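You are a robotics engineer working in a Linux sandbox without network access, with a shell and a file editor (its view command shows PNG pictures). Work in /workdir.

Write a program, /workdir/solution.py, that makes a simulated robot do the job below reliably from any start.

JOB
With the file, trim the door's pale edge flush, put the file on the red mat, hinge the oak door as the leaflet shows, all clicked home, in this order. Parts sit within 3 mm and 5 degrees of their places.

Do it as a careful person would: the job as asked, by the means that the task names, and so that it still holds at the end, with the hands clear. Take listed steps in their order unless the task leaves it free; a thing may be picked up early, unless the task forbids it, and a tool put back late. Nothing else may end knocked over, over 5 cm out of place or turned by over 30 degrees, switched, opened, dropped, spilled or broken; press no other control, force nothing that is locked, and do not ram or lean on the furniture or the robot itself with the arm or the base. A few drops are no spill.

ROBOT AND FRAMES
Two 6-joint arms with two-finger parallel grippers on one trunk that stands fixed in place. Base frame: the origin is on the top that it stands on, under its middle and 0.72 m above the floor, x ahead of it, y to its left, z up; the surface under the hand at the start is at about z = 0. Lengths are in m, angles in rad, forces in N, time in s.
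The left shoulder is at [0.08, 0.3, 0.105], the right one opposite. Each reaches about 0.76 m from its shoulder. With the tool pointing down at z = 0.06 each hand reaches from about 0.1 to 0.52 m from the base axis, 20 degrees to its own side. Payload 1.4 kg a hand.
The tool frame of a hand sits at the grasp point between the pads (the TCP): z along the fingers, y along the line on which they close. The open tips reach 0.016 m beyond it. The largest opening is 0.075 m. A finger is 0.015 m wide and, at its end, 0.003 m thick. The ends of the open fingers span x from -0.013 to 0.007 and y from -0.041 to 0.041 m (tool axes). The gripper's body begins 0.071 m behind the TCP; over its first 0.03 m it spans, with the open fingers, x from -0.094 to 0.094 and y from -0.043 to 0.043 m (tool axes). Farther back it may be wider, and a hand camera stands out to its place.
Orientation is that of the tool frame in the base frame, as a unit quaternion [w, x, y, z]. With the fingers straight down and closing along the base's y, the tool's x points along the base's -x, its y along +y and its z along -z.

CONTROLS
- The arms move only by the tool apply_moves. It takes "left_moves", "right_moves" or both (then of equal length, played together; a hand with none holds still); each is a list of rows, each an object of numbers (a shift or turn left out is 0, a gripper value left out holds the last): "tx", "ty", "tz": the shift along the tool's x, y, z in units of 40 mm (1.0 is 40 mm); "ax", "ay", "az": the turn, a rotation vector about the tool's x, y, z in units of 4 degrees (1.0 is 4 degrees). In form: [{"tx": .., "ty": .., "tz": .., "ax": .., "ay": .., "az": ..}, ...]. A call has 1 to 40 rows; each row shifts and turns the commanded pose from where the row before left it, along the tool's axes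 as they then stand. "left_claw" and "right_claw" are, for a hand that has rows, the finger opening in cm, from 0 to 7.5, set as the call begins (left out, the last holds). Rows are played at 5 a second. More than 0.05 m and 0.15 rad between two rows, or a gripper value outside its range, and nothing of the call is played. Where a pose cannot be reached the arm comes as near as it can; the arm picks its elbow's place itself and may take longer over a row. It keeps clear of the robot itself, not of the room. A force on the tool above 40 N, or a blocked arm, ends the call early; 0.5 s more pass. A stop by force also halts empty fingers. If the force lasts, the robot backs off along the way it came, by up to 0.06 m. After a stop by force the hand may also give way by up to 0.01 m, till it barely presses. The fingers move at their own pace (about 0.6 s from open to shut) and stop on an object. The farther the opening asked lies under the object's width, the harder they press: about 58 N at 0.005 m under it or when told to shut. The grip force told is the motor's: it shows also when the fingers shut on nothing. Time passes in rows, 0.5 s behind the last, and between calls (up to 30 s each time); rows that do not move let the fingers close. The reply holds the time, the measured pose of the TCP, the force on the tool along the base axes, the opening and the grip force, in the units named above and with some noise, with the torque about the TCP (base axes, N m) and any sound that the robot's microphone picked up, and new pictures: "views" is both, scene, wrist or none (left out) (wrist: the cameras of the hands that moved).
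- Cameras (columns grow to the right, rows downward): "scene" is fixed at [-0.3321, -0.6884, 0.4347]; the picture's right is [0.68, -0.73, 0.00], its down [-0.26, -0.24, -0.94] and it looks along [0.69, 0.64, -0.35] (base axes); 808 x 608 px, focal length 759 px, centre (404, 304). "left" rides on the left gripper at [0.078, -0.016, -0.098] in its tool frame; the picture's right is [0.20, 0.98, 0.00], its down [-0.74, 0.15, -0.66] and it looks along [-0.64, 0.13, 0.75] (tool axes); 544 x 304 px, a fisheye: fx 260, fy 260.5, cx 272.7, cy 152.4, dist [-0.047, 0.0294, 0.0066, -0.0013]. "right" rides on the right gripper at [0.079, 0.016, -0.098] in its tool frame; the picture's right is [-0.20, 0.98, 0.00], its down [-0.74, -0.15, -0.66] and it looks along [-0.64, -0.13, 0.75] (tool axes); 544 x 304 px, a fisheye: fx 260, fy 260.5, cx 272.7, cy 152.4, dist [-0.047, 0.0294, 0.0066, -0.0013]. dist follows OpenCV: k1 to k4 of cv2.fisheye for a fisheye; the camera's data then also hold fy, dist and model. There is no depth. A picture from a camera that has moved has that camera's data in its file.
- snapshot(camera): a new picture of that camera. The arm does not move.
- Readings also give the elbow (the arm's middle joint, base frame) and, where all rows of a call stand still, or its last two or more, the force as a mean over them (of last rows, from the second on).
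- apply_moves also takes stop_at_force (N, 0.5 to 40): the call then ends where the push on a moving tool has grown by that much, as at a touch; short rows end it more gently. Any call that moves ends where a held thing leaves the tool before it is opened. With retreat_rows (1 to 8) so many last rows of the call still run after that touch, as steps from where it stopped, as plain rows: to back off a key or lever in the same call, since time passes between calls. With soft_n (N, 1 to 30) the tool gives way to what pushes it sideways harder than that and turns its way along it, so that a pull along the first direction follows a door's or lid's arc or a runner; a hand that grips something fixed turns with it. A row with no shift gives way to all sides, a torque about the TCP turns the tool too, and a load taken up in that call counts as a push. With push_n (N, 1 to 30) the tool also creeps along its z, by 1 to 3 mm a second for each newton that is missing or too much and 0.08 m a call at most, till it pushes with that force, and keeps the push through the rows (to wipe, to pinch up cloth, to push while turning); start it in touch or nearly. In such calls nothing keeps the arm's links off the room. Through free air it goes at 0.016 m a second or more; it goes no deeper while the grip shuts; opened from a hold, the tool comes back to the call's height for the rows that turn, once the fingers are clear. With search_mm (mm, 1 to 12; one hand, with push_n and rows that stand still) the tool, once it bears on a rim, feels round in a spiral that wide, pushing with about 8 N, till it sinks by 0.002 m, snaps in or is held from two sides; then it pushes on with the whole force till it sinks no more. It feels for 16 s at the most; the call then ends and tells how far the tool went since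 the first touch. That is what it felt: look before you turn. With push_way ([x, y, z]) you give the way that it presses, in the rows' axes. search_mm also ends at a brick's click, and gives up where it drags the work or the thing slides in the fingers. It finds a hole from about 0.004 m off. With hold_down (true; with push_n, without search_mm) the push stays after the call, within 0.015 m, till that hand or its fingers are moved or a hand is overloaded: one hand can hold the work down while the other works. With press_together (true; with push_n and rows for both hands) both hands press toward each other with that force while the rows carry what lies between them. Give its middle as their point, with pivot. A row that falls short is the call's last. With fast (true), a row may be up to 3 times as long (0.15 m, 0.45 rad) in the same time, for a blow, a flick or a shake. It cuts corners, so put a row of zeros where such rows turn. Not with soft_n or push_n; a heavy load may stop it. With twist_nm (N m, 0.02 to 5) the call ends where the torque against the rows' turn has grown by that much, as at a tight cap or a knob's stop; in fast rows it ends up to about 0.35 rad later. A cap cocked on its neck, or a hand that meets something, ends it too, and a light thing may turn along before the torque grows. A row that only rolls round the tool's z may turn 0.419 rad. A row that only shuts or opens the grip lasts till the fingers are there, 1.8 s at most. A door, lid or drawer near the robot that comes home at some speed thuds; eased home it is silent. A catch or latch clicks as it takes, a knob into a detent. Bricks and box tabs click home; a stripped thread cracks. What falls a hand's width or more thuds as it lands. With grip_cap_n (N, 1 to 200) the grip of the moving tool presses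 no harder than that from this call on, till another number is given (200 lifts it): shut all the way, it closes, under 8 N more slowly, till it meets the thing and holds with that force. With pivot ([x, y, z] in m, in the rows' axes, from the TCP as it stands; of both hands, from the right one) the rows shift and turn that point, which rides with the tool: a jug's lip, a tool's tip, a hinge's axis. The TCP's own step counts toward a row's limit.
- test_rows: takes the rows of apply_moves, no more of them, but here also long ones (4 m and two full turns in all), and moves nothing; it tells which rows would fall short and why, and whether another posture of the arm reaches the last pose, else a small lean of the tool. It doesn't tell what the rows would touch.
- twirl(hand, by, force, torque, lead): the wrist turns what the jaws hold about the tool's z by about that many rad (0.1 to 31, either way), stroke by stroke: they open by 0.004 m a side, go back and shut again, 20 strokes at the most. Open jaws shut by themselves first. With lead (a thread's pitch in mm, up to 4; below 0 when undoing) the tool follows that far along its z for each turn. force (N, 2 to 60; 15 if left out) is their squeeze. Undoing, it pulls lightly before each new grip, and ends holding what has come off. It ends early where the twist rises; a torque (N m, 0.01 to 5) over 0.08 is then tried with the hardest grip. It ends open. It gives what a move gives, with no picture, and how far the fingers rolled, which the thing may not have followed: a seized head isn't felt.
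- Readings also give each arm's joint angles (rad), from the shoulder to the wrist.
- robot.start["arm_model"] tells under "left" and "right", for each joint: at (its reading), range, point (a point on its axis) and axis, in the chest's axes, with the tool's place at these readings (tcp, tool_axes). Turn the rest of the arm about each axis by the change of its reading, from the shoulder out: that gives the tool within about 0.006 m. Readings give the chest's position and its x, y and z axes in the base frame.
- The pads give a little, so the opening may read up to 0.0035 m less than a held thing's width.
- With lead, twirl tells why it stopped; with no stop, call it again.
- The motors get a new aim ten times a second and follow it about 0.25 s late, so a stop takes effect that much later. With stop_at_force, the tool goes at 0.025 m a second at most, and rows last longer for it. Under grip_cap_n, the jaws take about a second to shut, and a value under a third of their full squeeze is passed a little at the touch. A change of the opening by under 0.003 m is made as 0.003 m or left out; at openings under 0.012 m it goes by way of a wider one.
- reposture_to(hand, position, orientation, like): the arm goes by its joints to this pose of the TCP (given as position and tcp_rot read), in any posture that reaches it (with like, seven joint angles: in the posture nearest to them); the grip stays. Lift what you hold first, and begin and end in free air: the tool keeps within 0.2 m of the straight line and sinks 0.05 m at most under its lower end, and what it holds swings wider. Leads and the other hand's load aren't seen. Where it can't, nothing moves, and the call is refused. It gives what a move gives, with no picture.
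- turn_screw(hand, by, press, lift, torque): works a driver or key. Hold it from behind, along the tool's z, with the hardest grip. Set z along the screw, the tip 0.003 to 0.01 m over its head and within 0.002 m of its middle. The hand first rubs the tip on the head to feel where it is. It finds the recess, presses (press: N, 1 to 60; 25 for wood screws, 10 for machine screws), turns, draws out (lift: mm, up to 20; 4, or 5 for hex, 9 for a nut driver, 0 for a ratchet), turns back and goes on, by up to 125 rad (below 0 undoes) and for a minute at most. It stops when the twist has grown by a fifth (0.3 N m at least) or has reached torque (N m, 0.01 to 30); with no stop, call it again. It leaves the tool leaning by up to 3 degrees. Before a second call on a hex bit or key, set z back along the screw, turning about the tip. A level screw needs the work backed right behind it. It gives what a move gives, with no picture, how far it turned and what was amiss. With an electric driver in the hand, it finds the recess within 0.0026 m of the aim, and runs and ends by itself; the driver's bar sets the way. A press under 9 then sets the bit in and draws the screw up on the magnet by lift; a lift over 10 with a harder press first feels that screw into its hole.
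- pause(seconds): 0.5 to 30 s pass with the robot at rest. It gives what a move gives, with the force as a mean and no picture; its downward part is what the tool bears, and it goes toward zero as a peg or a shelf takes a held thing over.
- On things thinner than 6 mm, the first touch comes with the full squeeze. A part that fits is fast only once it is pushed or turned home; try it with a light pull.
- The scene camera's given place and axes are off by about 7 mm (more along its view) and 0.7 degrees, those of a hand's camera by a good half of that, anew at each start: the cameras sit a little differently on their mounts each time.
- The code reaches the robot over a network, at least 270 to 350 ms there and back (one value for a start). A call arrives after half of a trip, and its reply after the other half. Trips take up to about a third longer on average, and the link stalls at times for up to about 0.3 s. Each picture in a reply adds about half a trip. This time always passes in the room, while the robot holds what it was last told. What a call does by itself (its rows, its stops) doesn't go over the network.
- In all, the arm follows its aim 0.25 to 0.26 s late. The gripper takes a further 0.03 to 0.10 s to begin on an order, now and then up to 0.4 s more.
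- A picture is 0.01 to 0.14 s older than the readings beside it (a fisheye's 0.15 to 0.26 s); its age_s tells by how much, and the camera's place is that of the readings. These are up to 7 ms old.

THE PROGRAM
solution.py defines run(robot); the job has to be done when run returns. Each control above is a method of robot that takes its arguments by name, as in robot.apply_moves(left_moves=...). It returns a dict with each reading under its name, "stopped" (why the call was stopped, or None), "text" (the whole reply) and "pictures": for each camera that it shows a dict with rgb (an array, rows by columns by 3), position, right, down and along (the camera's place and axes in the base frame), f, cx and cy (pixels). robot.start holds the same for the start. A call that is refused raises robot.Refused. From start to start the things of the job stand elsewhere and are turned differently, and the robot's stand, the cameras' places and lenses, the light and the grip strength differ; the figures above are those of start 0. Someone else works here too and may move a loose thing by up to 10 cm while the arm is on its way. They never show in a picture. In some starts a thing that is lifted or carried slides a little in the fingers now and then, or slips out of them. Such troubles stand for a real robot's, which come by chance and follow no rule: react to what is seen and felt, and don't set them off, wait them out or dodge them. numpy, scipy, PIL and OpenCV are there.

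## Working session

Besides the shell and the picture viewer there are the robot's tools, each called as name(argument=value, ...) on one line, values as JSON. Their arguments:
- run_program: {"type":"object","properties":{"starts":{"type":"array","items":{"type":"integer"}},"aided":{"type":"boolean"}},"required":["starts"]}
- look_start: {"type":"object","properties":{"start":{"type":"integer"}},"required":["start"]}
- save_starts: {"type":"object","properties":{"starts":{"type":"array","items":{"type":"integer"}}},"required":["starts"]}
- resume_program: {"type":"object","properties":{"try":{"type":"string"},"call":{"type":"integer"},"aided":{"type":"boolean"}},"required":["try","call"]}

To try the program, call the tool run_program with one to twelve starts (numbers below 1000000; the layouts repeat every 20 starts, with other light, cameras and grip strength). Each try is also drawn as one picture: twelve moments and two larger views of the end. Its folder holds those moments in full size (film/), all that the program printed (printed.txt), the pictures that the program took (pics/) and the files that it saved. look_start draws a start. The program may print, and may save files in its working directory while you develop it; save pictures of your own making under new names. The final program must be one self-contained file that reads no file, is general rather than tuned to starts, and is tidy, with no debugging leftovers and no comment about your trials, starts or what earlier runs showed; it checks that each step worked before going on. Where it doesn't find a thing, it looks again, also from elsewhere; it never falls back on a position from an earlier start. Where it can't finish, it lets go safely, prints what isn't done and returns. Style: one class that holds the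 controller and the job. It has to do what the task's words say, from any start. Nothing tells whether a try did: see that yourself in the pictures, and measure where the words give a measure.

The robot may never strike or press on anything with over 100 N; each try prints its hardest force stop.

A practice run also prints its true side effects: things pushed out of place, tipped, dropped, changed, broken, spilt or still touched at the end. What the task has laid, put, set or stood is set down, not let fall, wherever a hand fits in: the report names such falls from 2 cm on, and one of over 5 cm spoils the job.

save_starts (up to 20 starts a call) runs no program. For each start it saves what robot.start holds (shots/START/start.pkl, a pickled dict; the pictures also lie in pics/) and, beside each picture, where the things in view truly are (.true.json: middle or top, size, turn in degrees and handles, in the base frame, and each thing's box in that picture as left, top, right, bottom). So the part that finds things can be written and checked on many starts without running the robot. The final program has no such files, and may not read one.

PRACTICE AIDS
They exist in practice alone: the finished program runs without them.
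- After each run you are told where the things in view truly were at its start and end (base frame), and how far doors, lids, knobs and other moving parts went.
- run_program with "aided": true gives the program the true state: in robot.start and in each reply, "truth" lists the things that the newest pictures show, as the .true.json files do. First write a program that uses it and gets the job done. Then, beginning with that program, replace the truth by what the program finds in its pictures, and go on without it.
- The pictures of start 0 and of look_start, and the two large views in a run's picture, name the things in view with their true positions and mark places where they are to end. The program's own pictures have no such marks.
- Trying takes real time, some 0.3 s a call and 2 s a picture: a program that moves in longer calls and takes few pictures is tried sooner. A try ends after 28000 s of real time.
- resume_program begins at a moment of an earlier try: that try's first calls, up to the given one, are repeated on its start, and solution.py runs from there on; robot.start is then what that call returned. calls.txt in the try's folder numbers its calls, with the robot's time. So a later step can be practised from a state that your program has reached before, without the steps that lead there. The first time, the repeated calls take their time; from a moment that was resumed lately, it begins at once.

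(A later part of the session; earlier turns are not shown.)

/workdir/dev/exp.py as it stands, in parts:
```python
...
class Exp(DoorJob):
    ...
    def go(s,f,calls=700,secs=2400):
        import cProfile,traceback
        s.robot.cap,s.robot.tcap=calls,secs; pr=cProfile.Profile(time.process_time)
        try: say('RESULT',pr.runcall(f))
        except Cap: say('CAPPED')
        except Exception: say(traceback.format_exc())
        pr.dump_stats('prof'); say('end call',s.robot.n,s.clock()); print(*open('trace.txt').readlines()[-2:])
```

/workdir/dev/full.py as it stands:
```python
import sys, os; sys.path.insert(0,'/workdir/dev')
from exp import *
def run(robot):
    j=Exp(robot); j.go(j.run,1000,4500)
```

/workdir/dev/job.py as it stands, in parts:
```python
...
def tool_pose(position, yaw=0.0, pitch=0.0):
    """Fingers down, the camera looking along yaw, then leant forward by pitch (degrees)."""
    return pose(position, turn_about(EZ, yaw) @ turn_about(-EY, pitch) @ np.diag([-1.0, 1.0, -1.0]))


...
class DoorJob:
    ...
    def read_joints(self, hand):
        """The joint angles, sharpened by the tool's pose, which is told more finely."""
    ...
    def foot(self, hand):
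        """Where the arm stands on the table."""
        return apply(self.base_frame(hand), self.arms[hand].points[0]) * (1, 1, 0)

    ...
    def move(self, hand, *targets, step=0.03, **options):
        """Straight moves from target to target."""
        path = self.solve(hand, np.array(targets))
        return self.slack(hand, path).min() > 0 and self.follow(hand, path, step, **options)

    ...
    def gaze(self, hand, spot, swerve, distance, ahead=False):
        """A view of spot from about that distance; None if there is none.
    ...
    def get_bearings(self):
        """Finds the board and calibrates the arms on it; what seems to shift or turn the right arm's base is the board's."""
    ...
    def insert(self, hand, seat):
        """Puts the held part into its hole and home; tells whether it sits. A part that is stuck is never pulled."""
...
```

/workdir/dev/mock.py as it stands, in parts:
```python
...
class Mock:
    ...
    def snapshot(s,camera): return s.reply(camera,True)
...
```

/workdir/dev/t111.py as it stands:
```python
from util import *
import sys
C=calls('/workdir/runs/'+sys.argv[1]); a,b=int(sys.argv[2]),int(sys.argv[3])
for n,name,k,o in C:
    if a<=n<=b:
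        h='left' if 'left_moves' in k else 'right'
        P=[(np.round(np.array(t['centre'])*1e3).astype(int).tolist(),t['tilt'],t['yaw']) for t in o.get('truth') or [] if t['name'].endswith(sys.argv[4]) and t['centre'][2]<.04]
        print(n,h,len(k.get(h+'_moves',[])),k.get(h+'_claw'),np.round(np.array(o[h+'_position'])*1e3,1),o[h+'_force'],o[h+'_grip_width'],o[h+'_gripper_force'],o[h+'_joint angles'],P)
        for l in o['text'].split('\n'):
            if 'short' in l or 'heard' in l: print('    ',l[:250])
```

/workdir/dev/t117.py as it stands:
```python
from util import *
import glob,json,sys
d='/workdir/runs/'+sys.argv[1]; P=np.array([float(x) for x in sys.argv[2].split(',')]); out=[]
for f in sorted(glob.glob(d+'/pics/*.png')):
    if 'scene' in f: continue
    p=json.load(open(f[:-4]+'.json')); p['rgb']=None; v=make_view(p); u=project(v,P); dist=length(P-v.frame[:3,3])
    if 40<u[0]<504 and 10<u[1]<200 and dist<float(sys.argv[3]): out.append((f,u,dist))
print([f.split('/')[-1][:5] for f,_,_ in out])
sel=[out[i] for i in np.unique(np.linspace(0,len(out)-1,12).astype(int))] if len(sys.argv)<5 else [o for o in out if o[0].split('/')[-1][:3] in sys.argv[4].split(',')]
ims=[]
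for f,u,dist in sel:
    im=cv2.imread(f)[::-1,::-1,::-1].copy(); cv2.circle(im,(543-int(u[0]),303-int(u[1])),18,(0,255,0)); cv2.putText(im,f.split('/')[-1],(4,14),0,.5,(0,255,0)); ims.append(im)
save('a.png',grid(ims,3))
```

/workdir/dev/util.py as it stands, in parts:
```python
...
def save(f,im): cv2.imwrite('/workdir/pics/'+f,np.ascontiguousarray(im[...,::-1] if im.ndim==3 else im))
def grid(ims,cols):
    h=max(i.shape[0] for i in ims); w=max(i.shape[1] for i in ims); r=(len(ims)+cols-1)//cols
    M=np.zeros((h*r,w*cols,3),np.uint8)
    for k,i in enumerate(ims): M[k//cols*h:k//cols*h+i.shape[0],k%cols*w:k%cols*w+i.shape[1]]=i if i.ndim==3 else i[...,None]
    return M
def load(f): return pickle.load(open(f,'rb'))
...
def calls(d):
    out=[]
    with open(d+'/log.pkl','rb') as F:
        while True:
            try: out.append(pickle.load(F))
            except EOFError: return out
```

```bash
cd /workdir; cp dev/final.py solution.py; cat runs/040_start1004/trace.txt runs/040_start1011/trace.txt | cut -c1-200; cd dev; python t111.py 040_start1011 22 50 pin | cut -c1-30,100-400
```

```text
board [348, 35, 0] t0 h1 [-21.4, 4.5, 0.0]
RESULT True
end call 10 real 42 wait 38 cpu 5
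board [374, -63, 0] t0 h1 [5.3, 7.1, 0.0]
14 v11 examine file [-2, -303, 29] t2 h29 share 0.95 err [-70.5, -35.7, 2.9] t1 y30.0
23 v19 examine hinge [-119, 235, 18] t0 h0 share 0.40 err [-0.2, -0.3, 0.3] t0 y-90.0
25 v21 examine hinge [-119, 334, 18] t0 h0 share 0.36 err [0.3, -0.6, 0.6] t0 y-90.0
27 v23 examine pin [-229, 297, 6] t90 h-179 share 0.52 err [0.3, -0.4, 0.1] t91 y-86.0
29 v25 examine pin [0, 299, 17] t0 h-117 share 0.32 err [0.3, -1.0, -0.9] t0 y-90.0
31 v27 examine pin [0, 344, 18] t0 h21 share 0.34 err [0.3, -0.8, -0.2] t0 y-90.0
33 v29 examine pin [0, 255, 17] t0 h-166 share 0.34 err [0.0, -0.3, -0.9] t0 y-90.0
35 v31 examine cover [75, 235, 18] t0 h0 share 0.58 err [-0.1, -0.2, -0.2] t0 y-90.0
37 v33 examine cover [75, 285, 19] t0 h0 share 0.56 err [-0.2, -0.2, 0.1] t0 y-90.0
RESULT True
end call 40 real 220 wait 157 cpu 64
22 left 16 7.5 [264.5 176.9  8.529, -0.716] [([139, 227, 6], 91, -86.0), ([369, 185, 17], 0, -90.0), ([369, 230, 17], 0, -90.0), ([369, 275, 17], 0, -90.0)]
23 left 26 7.5 [266.3 158.3  848, 0.752] [([139, 227, 6], 91, -86.0), ([369, 185, 17], 0, -90.0), ([369, 230, 17], 0, -90.0), ([369, 275, 17], 0, -90.0)]
24 left 25 7.5 [263.  271.9  8.532, -0.707] [([139, 227, 6], 91, -86.0), ([369, 185, 17], 0, -90.0), ([369, 230, 17], 0, -90.0), ([369, 275, 17], 0, -90.0)]
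25 left 25 7.5 [269.6 254.8  8649, 0.754] [([139, 227, 6], 91, -86.0), ([369, 185, 17], 0, -90.0), ([369, 230, 17], 0, -90.0), ([369, 275, 17], 0, -90.0)]
26 left 19 7.5 [154.2 192.3  7.609, -0.084] [([139, 227, 6], 91, -86.0), ([369, 185, 17], 0, -90.0), ([369, 230, 17], 0, -90.0), ([369, 275, 17], 0, -90.0)]
27 left 13 7.5 [150.1 224.7  64, 0.396] [([139, 227, 6], 91, -86.0), ([369, 185, 17], 0, -90.0), ([369, 230, 17], 0, -90.0), ([369, 275, 17], 0, -90.0)]
28 left 21 7.5 [357.3 238.3  71.527, -0.737] [([139, 227, 6], 91, -86.0), ([369, 185, 17], 0, -90.0), ([369, 230, 17], 0, -90.0), ([369, 275, 17], 0, -90.0)]
29 left 26 7.5 [362.5 217.9  7.651, 0.764] [([139, 227, 6], 91, -86.0), ([369, 185, 17], 0, -90.0), ([369, 230, 17], 0, -90.0), ([369, 275, 17], 0, -90.0)]
30 left 26 7.5 [355.5 278.8  7529, -0.731] [([139, 227, 6], 91, -86.0), ([369, 185, 17], 0, -90.0), ([369, 230, 17], 0, -90.0), ([369, 275, 17], 0, -90.0)]
31 left 26 7.5 [364.9 262.4  71, 0.761] [([139, 227, 6], 91, -86.0), ([369, 185, 17], 0, -90.0), ([369, 230, 17], 0, -90.0), ([369, 275, 17], 0, -90.0)]
32 left 26 7.5 [359.1 193.   7525, -0.738] [([139, 227, 6], 91, -86.0), ([369, 185, 17], 0, -90.0), ([369, 230, 17], 0, -90.0), ([369, 275, 17], 0, -90.0)]
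33 left 26 7.5 [362.6 175.3  749, 0.756] [([139, 227, 6], 91, -86.0), ([369, 185, 17], 0, -90.0), ([369, 230, 17], 0, -90.0), ([369, 275, 17], 0, -90.0)]
34 left 26 7.5 [432.6 173.6  7.529, -0.745] [([139, 227, 6], 91, -86.0), ([369, 185, 17], 0, -90.0), ([369, 230, 17], 0, -90.0), ([369, 275, 17], 0, -90.0)]
35 left 26 7.5 [436.3 154.5  7649, 0.768] [([139, 227, 6], 91, -86.0), ([369, 185, 17], 0, -90.0), ([369, 230, 17], 0, -90.0), ([369, 275, 17], 0, -90.0)]
36 left 26 7.5 [431.8 223.6  727, -0.745] [([139, 227, 6], 91, -86.0), ([369, 185, 17], 0, -90.0), ([369, 230, 17], 0, -90.0), ([369, 275, 17], 0, -90.0)]
37 left 26 7.5 [436.7 204.1  71.649, 0.763] [([139, 227, 6], 91, -86.0), ([369, 185, 17], 0, -90.0), ([369, 230, 17], 0, -90.0), ([369, 275, 17], 0, -90.0)]Traceback (most recent call last):
  File "/workdir/dev/t111.py", line 8, in <module>
    print(n,h,len(k.get(h+'_moves',[])),k.get(h+'_claw'),np.round(np.array(o[h+'_position'])*1e3,1),o[h+'_force'],o[h+'_grip_width'],o[h+'_gripper_force'],o[h+'_joint angles'],P)
                                                                           ~^^^^^^^^^^^^^^^
KeyError: 'right_position'
```

```bash
cd /workdir/dev; sed -n 22,40p ../runs/038_start1011/calls.txt | tr '\n' ';'; python - <<'E'
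from util import *
import glob,json
ims=[]
for f in sorted(glob.glob('/workdir/runs/038_start1011/pics/*.png')):
    n=int(f.split('/')[-1][:3])
    if n in (42,44,45,46,47,48,50,180,181,182,183,184,185,187,189):
        im=cv2.imread(f)[::-1,::-1,::-1].copy(); cv2.putText(im,f.split('/')[-1],(4,14),0,.5,(0,255,0)); ims.append(im); print(n,json.load(open(f[:-4]+'.json'))['position'])
save('a.png',grid(ims[:12],3))
E
```

```text
22 104.1 s apply_moves;23 110.6 s apply_moves;24 117.5 s apply_moves;25 123.9 s apply_moves;26 140.8 s apply_moves;27 144.8 s apply_moves;28 150.6 s apply_moves;29 157.1 s apply_moves;30 163.9 s apply_moves;31 170.3 s apply_moves;32 177.2 s apply_moves;33 183.6 s apply_moves;34 201.5 s apply_moves;35 207.8 s apply_moves;36 214.6 s apply_moves;37 221.0 s apply_moves;38 226.2 s apply_moves;39 230.8 s apply_moves;40 232.6 s apply_moves;42 [0.115, 0.2232, 0.1872]
44 [0.1105, 0.2044, 0.1855]
45 [0.2976, 0.3016, 0.1651]
47 [0.2978, 0.1563, 0.1648]
48 [0.2875, 0.3341, 0.1667]
50 [0.3091, 0.1924, 0.1636]
180 [0.0798, 0.1911, 0.2184]
181 [0.1287, 0.2488, 0.1832]
182 [0.149, 0.3104, 0.1811]
183 [0.2814, 0.3256, 0.2168]
184 [0.1905, 0.2242, 0.2359]
185 [0.274, 0.194, 0.1771]
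187 [0.2109, 0.0653, 0.1717]
189 [0.1731, 0.3013, 0.1829]
```

View /workdir/pics/a.png

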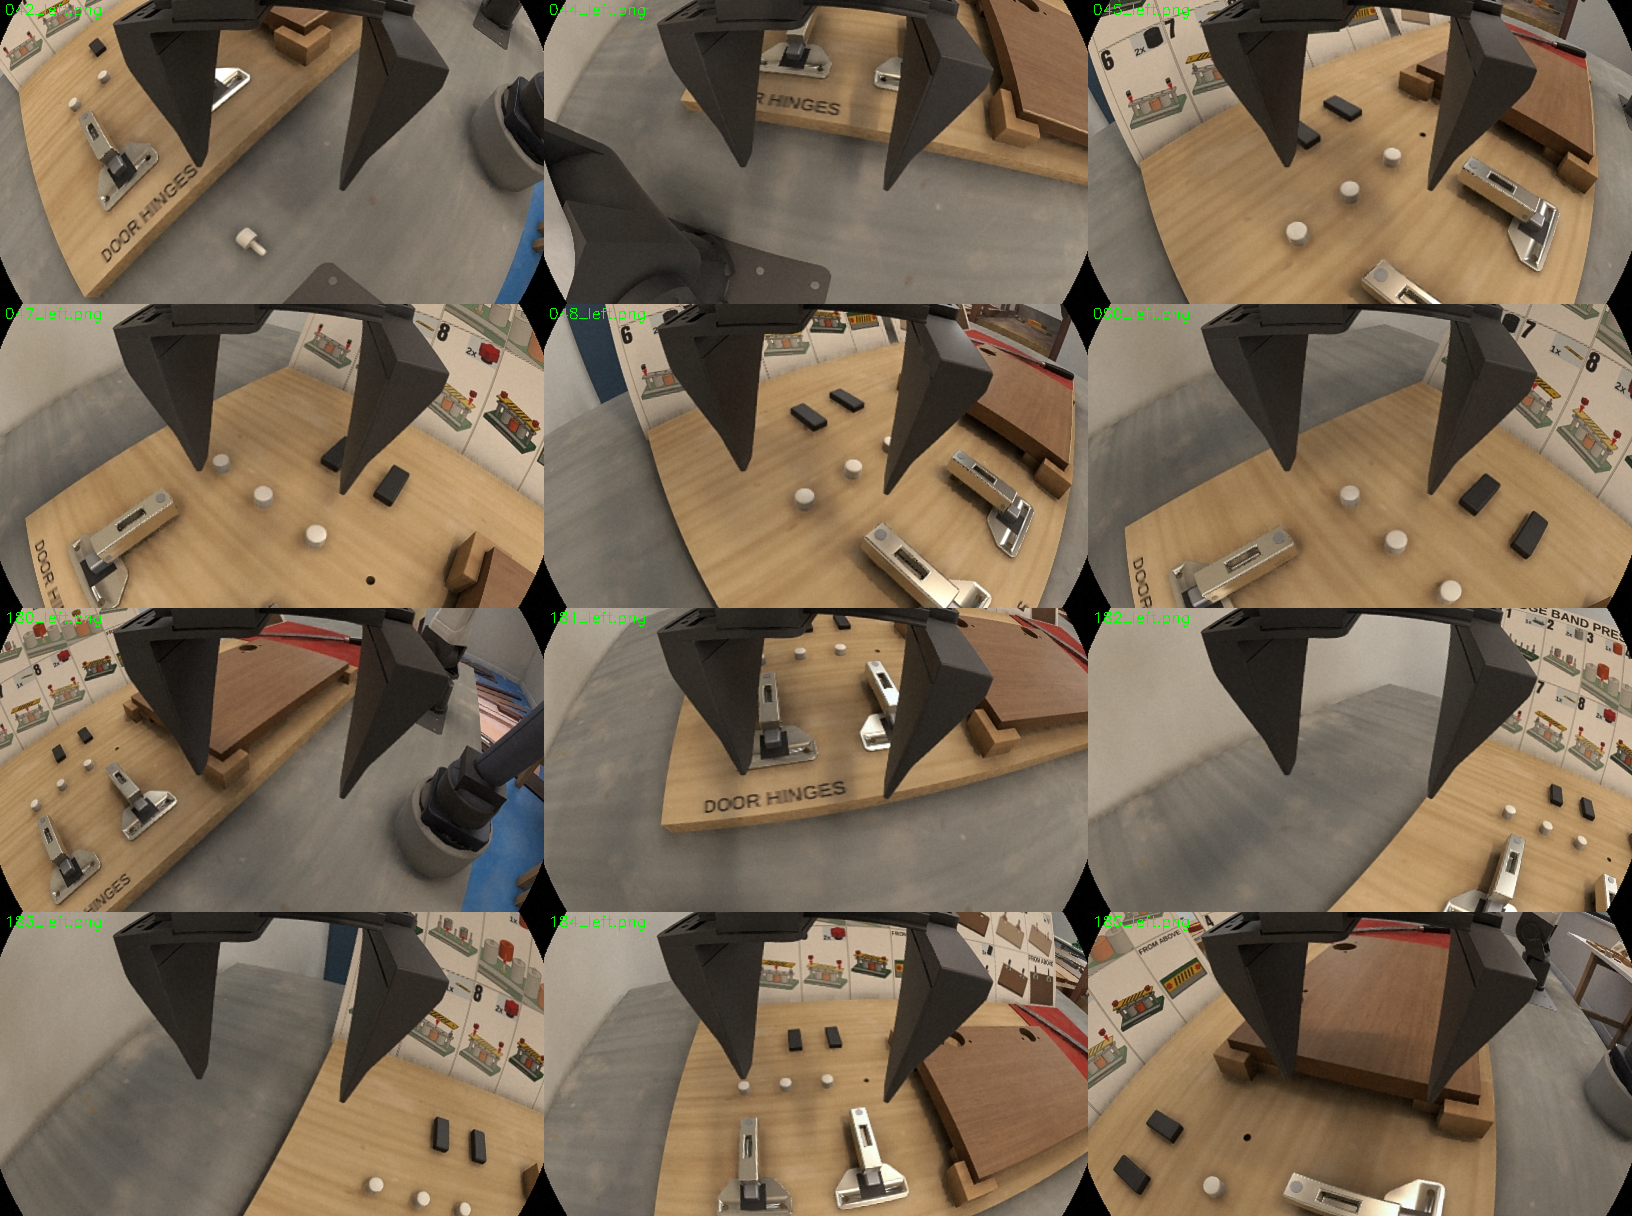

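save_starts(starts=[1011])

```text
shots/1011: start.pkl, pics/000_scene.true.json, pics/000_right.true.json, pics/000_left.true.json
```

```bash
cd /workdir; cat > solution.py <<'E'
import sys, os; sys.path.insert(0,'/workdir/dev')
from exp import *
def run(robot):
    now=robot.start
    class R:
        start=globals()['start'](1011); Refused=robot.Refused
        def __getattr__(s,n): return getattr(robot,n)
    j=Exp(R()); j.reading=now
    for h,a in j.arms.items(): a.aim=j.read_joints(h)
    def f():
        j.move('left',tool_pose((.3,.3,.2),0,15))
        j.get_bearings(); j.robot.snapshot(camera='scene')
        F=j.foot('left')
        for d in ((0.06,-.06),(0,-.12),(.06,0),(.06,.06),(0,.12),(-.04,-.1),(-.04,.1)):
            for sw in (-40,40): j.gaze('left',F+(*d,.005),sw,.22)
        j.gaze('right',F+(0,-.2,.005),0,.25); j.robot.snapshot(camera='scene')
    j.go(f,1000,4500)
E
```

```text
(no output)
```

resume_program(try="038_start1011", call=28, aided=true)

```text
start 1011: the program ran to its end; ended at 291 s after 30 calls; force stops 0; side effects: none; picture: runs/042_start1011/film.png
truly, at the start (base frame, m): file middle [0.369, -0.375, 0.028], turned 30.0 degrees; small oak door middle [0.319, -0.07, 0.041], turned -90.0 degrees; red mat top [0.369, -0.375, 0.021], turned -90.0 degrees; cup hinge middle [0.275, 0.165, 0.023], turned -90.0 degrees; cup hinge middle [0.275, 0.265, 0.023], turned -90.0 degrees; expanding pin middle [0.139, 0.227, 0.006], turned -86.0 degrees; expanding pin middle [0.369, 0.185, 0.017], turned -90.0 degrees; arm cover middle [0.444, 0.165, 0.019], turned -90.0 degrees; expanding pin middle [0.369, 0.23, 0.017], turned -90.0 degrees; expanding pin middle [0.369, 0.275, 0.017], turned -90.0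 degrees; arm cover middle [0.444, 0.215, 0.019], turned -90.0 degrees; hinge leaflet middle [0.644, -0.295, 0.133], turned -90.0 degrees; door job board middle [0.369, -0.07, 0.021], turned -90.0 degrees; press leaflet middle [0.644, 0.155, 0.133], turned -90.0 degrees
truly, at the end (base frame, m): file middle [0.369, -0.375, 0.028], turned 30.0 degrees; small oak door middle [0.319, -0.07, 0.041], turned -90.0 degrees; red mat top [0.369, -0.375, 0.021], turned -90.0 degrees; cup hinge middle [0.275, 0.165, 0.023], turned -90.0 degrees; cup hinge middle [0.275, 0.265, 0.023], turned -90.0 degrees; arm cover middle [0.444, 0.165, 0.019], turned -90.0 degrees; expanding pin middle [0.369, 0.23, 0.017], turned -90.0 degrees; expanding pin middle [0.369, 0.275, 0.017], turned -90.0 degrees; arm cover middle [0.444, 0.215, 0.019], turned -90.0 degrees; door job board middle [0.369, -0.07, 0.021], turned -90.0 degrees
RESULT None
 end call 30 real 105 wait 93 cpu 12
```

```bash
cd /workdir; cp dev/final.py solution.py; d=$(ls -d runs/041*); cat $d/trace.txt | cut -c1-200; cd dev; python - <<E
from util import *
import glob
S=set()
for n,name,k,o in calls('/workdir/$d'):
    for t in o.get('truth') or []:
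        if 'pin' in t['name']: S.add(tuple(t['centre']))
print(S)
ims=[load(f).rgb[::-1,::-1] for f in sorted(glob.glob('/workdir/$d/v0*.pkl'))[8:]]
print(len(ims)); save('a.png',grid(ims[:15],3))
E
```

```text
ls: cannot access 'runs/041*': No such file or directory
cat: /trace.txt: No such file or directory
Traceback (most recent call last):
  File "<stdin>", line 4, in <module>
  File "/workdir/dev/util.py", line 33, in calls
    with open(d+'/log.pkl','rb') as F:
         ~~~~^^^^^^^^^^^^^^^^^^^
FileNotFoundError: [Errno 2] No such file or directory: '/workdir//log.pkl'
```

```bash
cd /workdir; d=runs/042_start1011; cat $d/trace.txt | cut -c1-200; cd dev; python - <<E
from util import *
import glob
S=set()
for n,name,k,o in calls('/workdir/$d'):
    for t in o.get('truth') or []:
        if 'pin' in t['name']: S.add(tuple(t['centre']))
print(S)
ims=[load(f).rgb[::-1,::-1] for f in sorted(glob.glob('/workdir/$d/v0*.pkl'))[8:]]
print(len(ims)); save('a.png',grid(ims[:15],3))
E
```

```text
22    look v17 agree 0.00 twist [0.0, 0.0, 0.0]
24    look v18 agree 0.56 twist [-0.1, 0.1, 0.2]
26    look v19 agree 0.00 twist [0.0, 0.0, 0.0]
27    look v20 agree 0.00 twist [0.0, 0.0, 0.0]
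RESULT None
end call 30 real 105 wait 93 cpu 12
{(0.083, 0.309, 0.007), (0.369, 0.275, 0.017), (0.369, 0.185, 0.017), (0.369, 0.23, 0.017)}
13
```

View /workdir/pics/a.png

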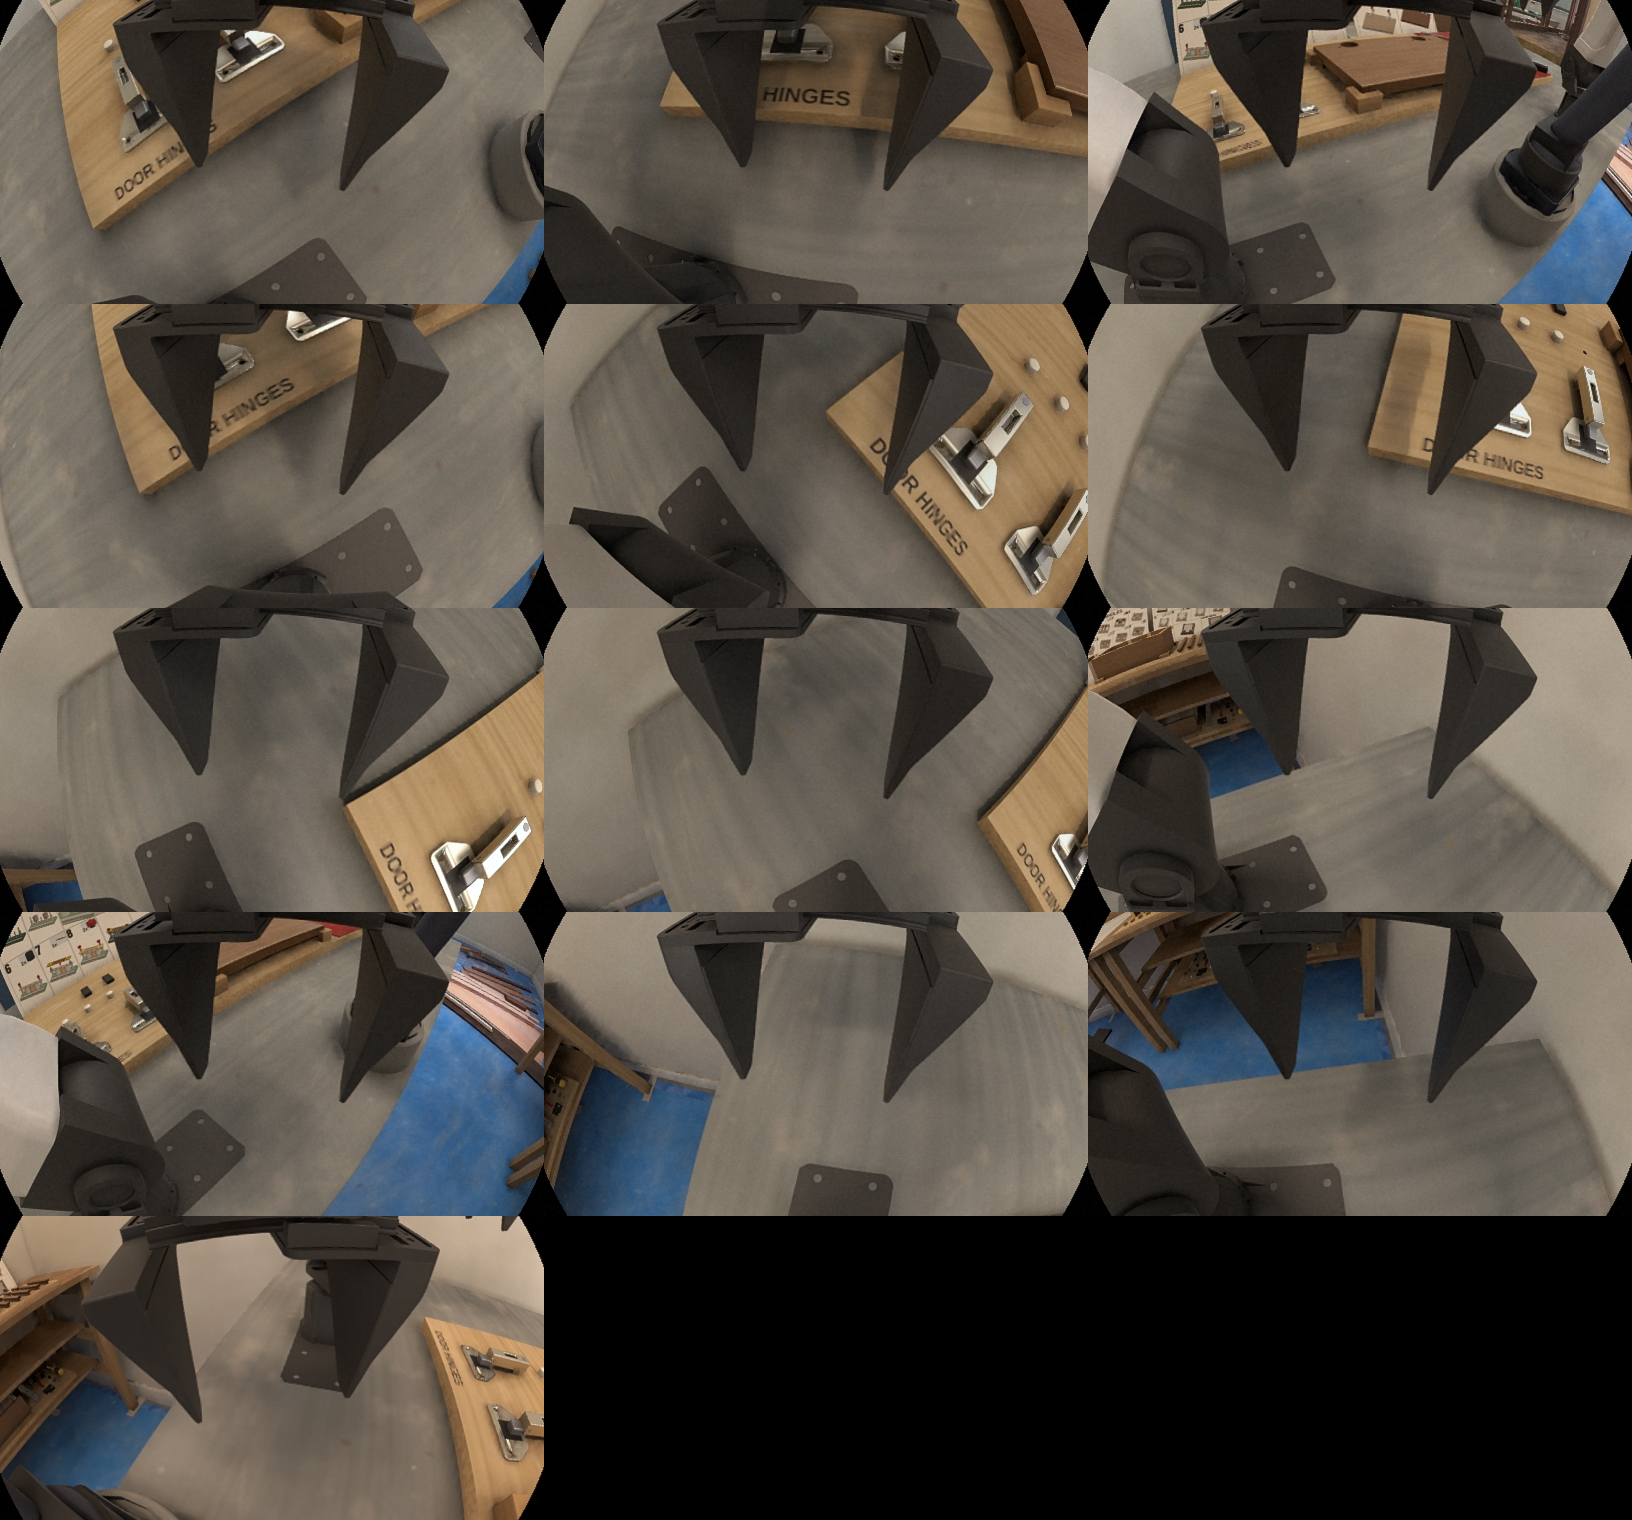

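```bash
cd /workdir/dev; cat > t118.py <<'E'
from util import *
import glob,collections
Z=collections.Counter()
for d in sorted(glob.glob('/workdir/runs/03[1-7]_*')):
    try: C=calls(d)
    except Exception: continue
    sn=[n for n,_,_,o in C if 'snap' in o['text'].split('heard')[-1] and 'heard' in o['text']]
    last={}
    for n,name,k,o in C:
        for t in o.get('truth') or []:
            if 'cover' in t['name'] and t['centre'][2]>.07 and 'goal' not in t['name']: last[round(t['centre'][1]*12)]=(t['centre'][2],t['tilt'],n)
    if len(sn)==6:
        for v in last.values():
            if v[2]>sn[-1]: Z[v[:2]]+=1
    elif len(sn)>3: print(d[-12:],len(sn),last)
print(sorted(Z.items()))
E
python t118.py; python t117.py 038_start1001 0.387,-0.105,0.074 0.2 | tail -c 400
```

```text
031_start174 5 {0: (0.079, 0, 464), -2: (0.073, 0, 489)}
/034_start74 5 {0: (0.078, 0, 346), -2: (0.072, 2, 555)}
/034_start77 5 {-1: (0.077, 0, 266), -2: (0.073, 0, 484)}
[((0.072, 1), 4), ((0.072, 2), 3), ((0.073, 0), 35), ((0.073, 1), 26), ((0.073, 3), 1), ((0.074, 0), 1)]
['170_l', '171_l', '176_l', '198_l', '199_l', '201_l', '203_l', '206_l', '219_l', '221_l', '226_l', '328_l', '332_l']
```

View /workdir/pics/a.png

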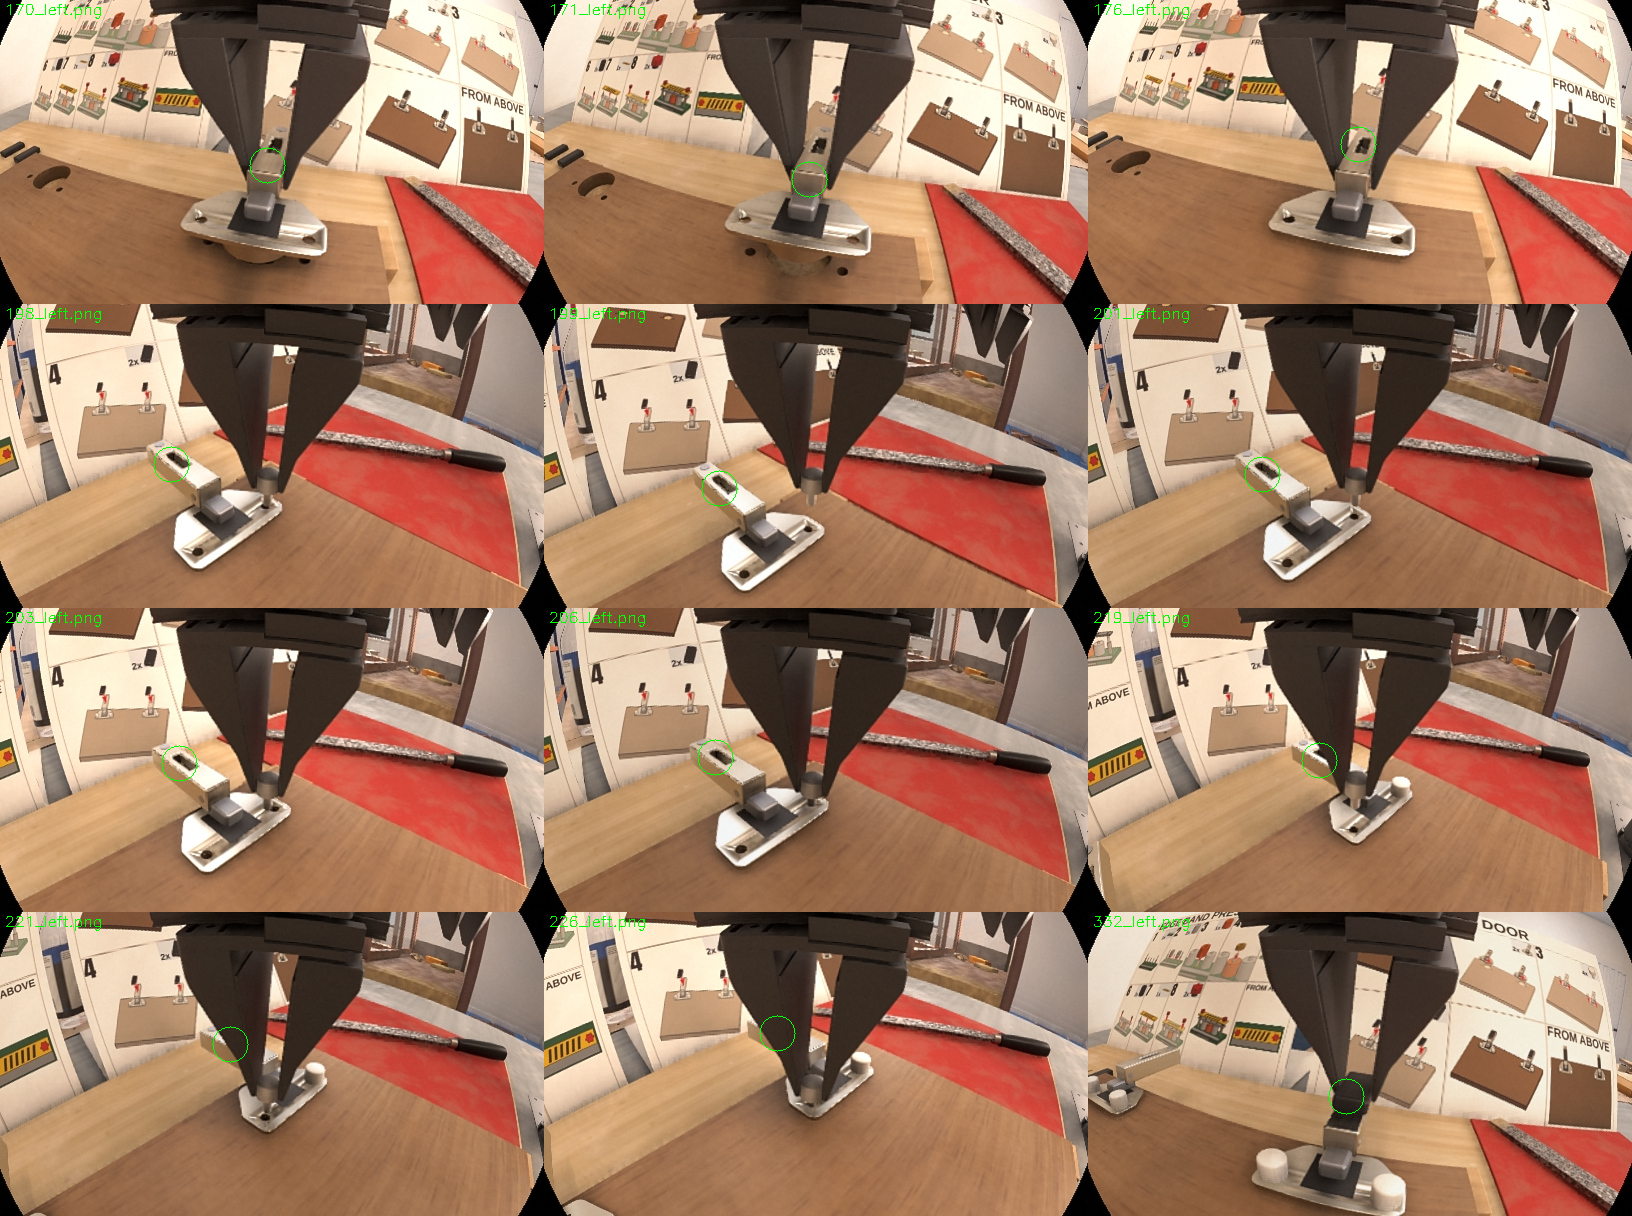

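```bash
cd /workdir
cp dev/full.py solution.py
```

```text
(no output)
```

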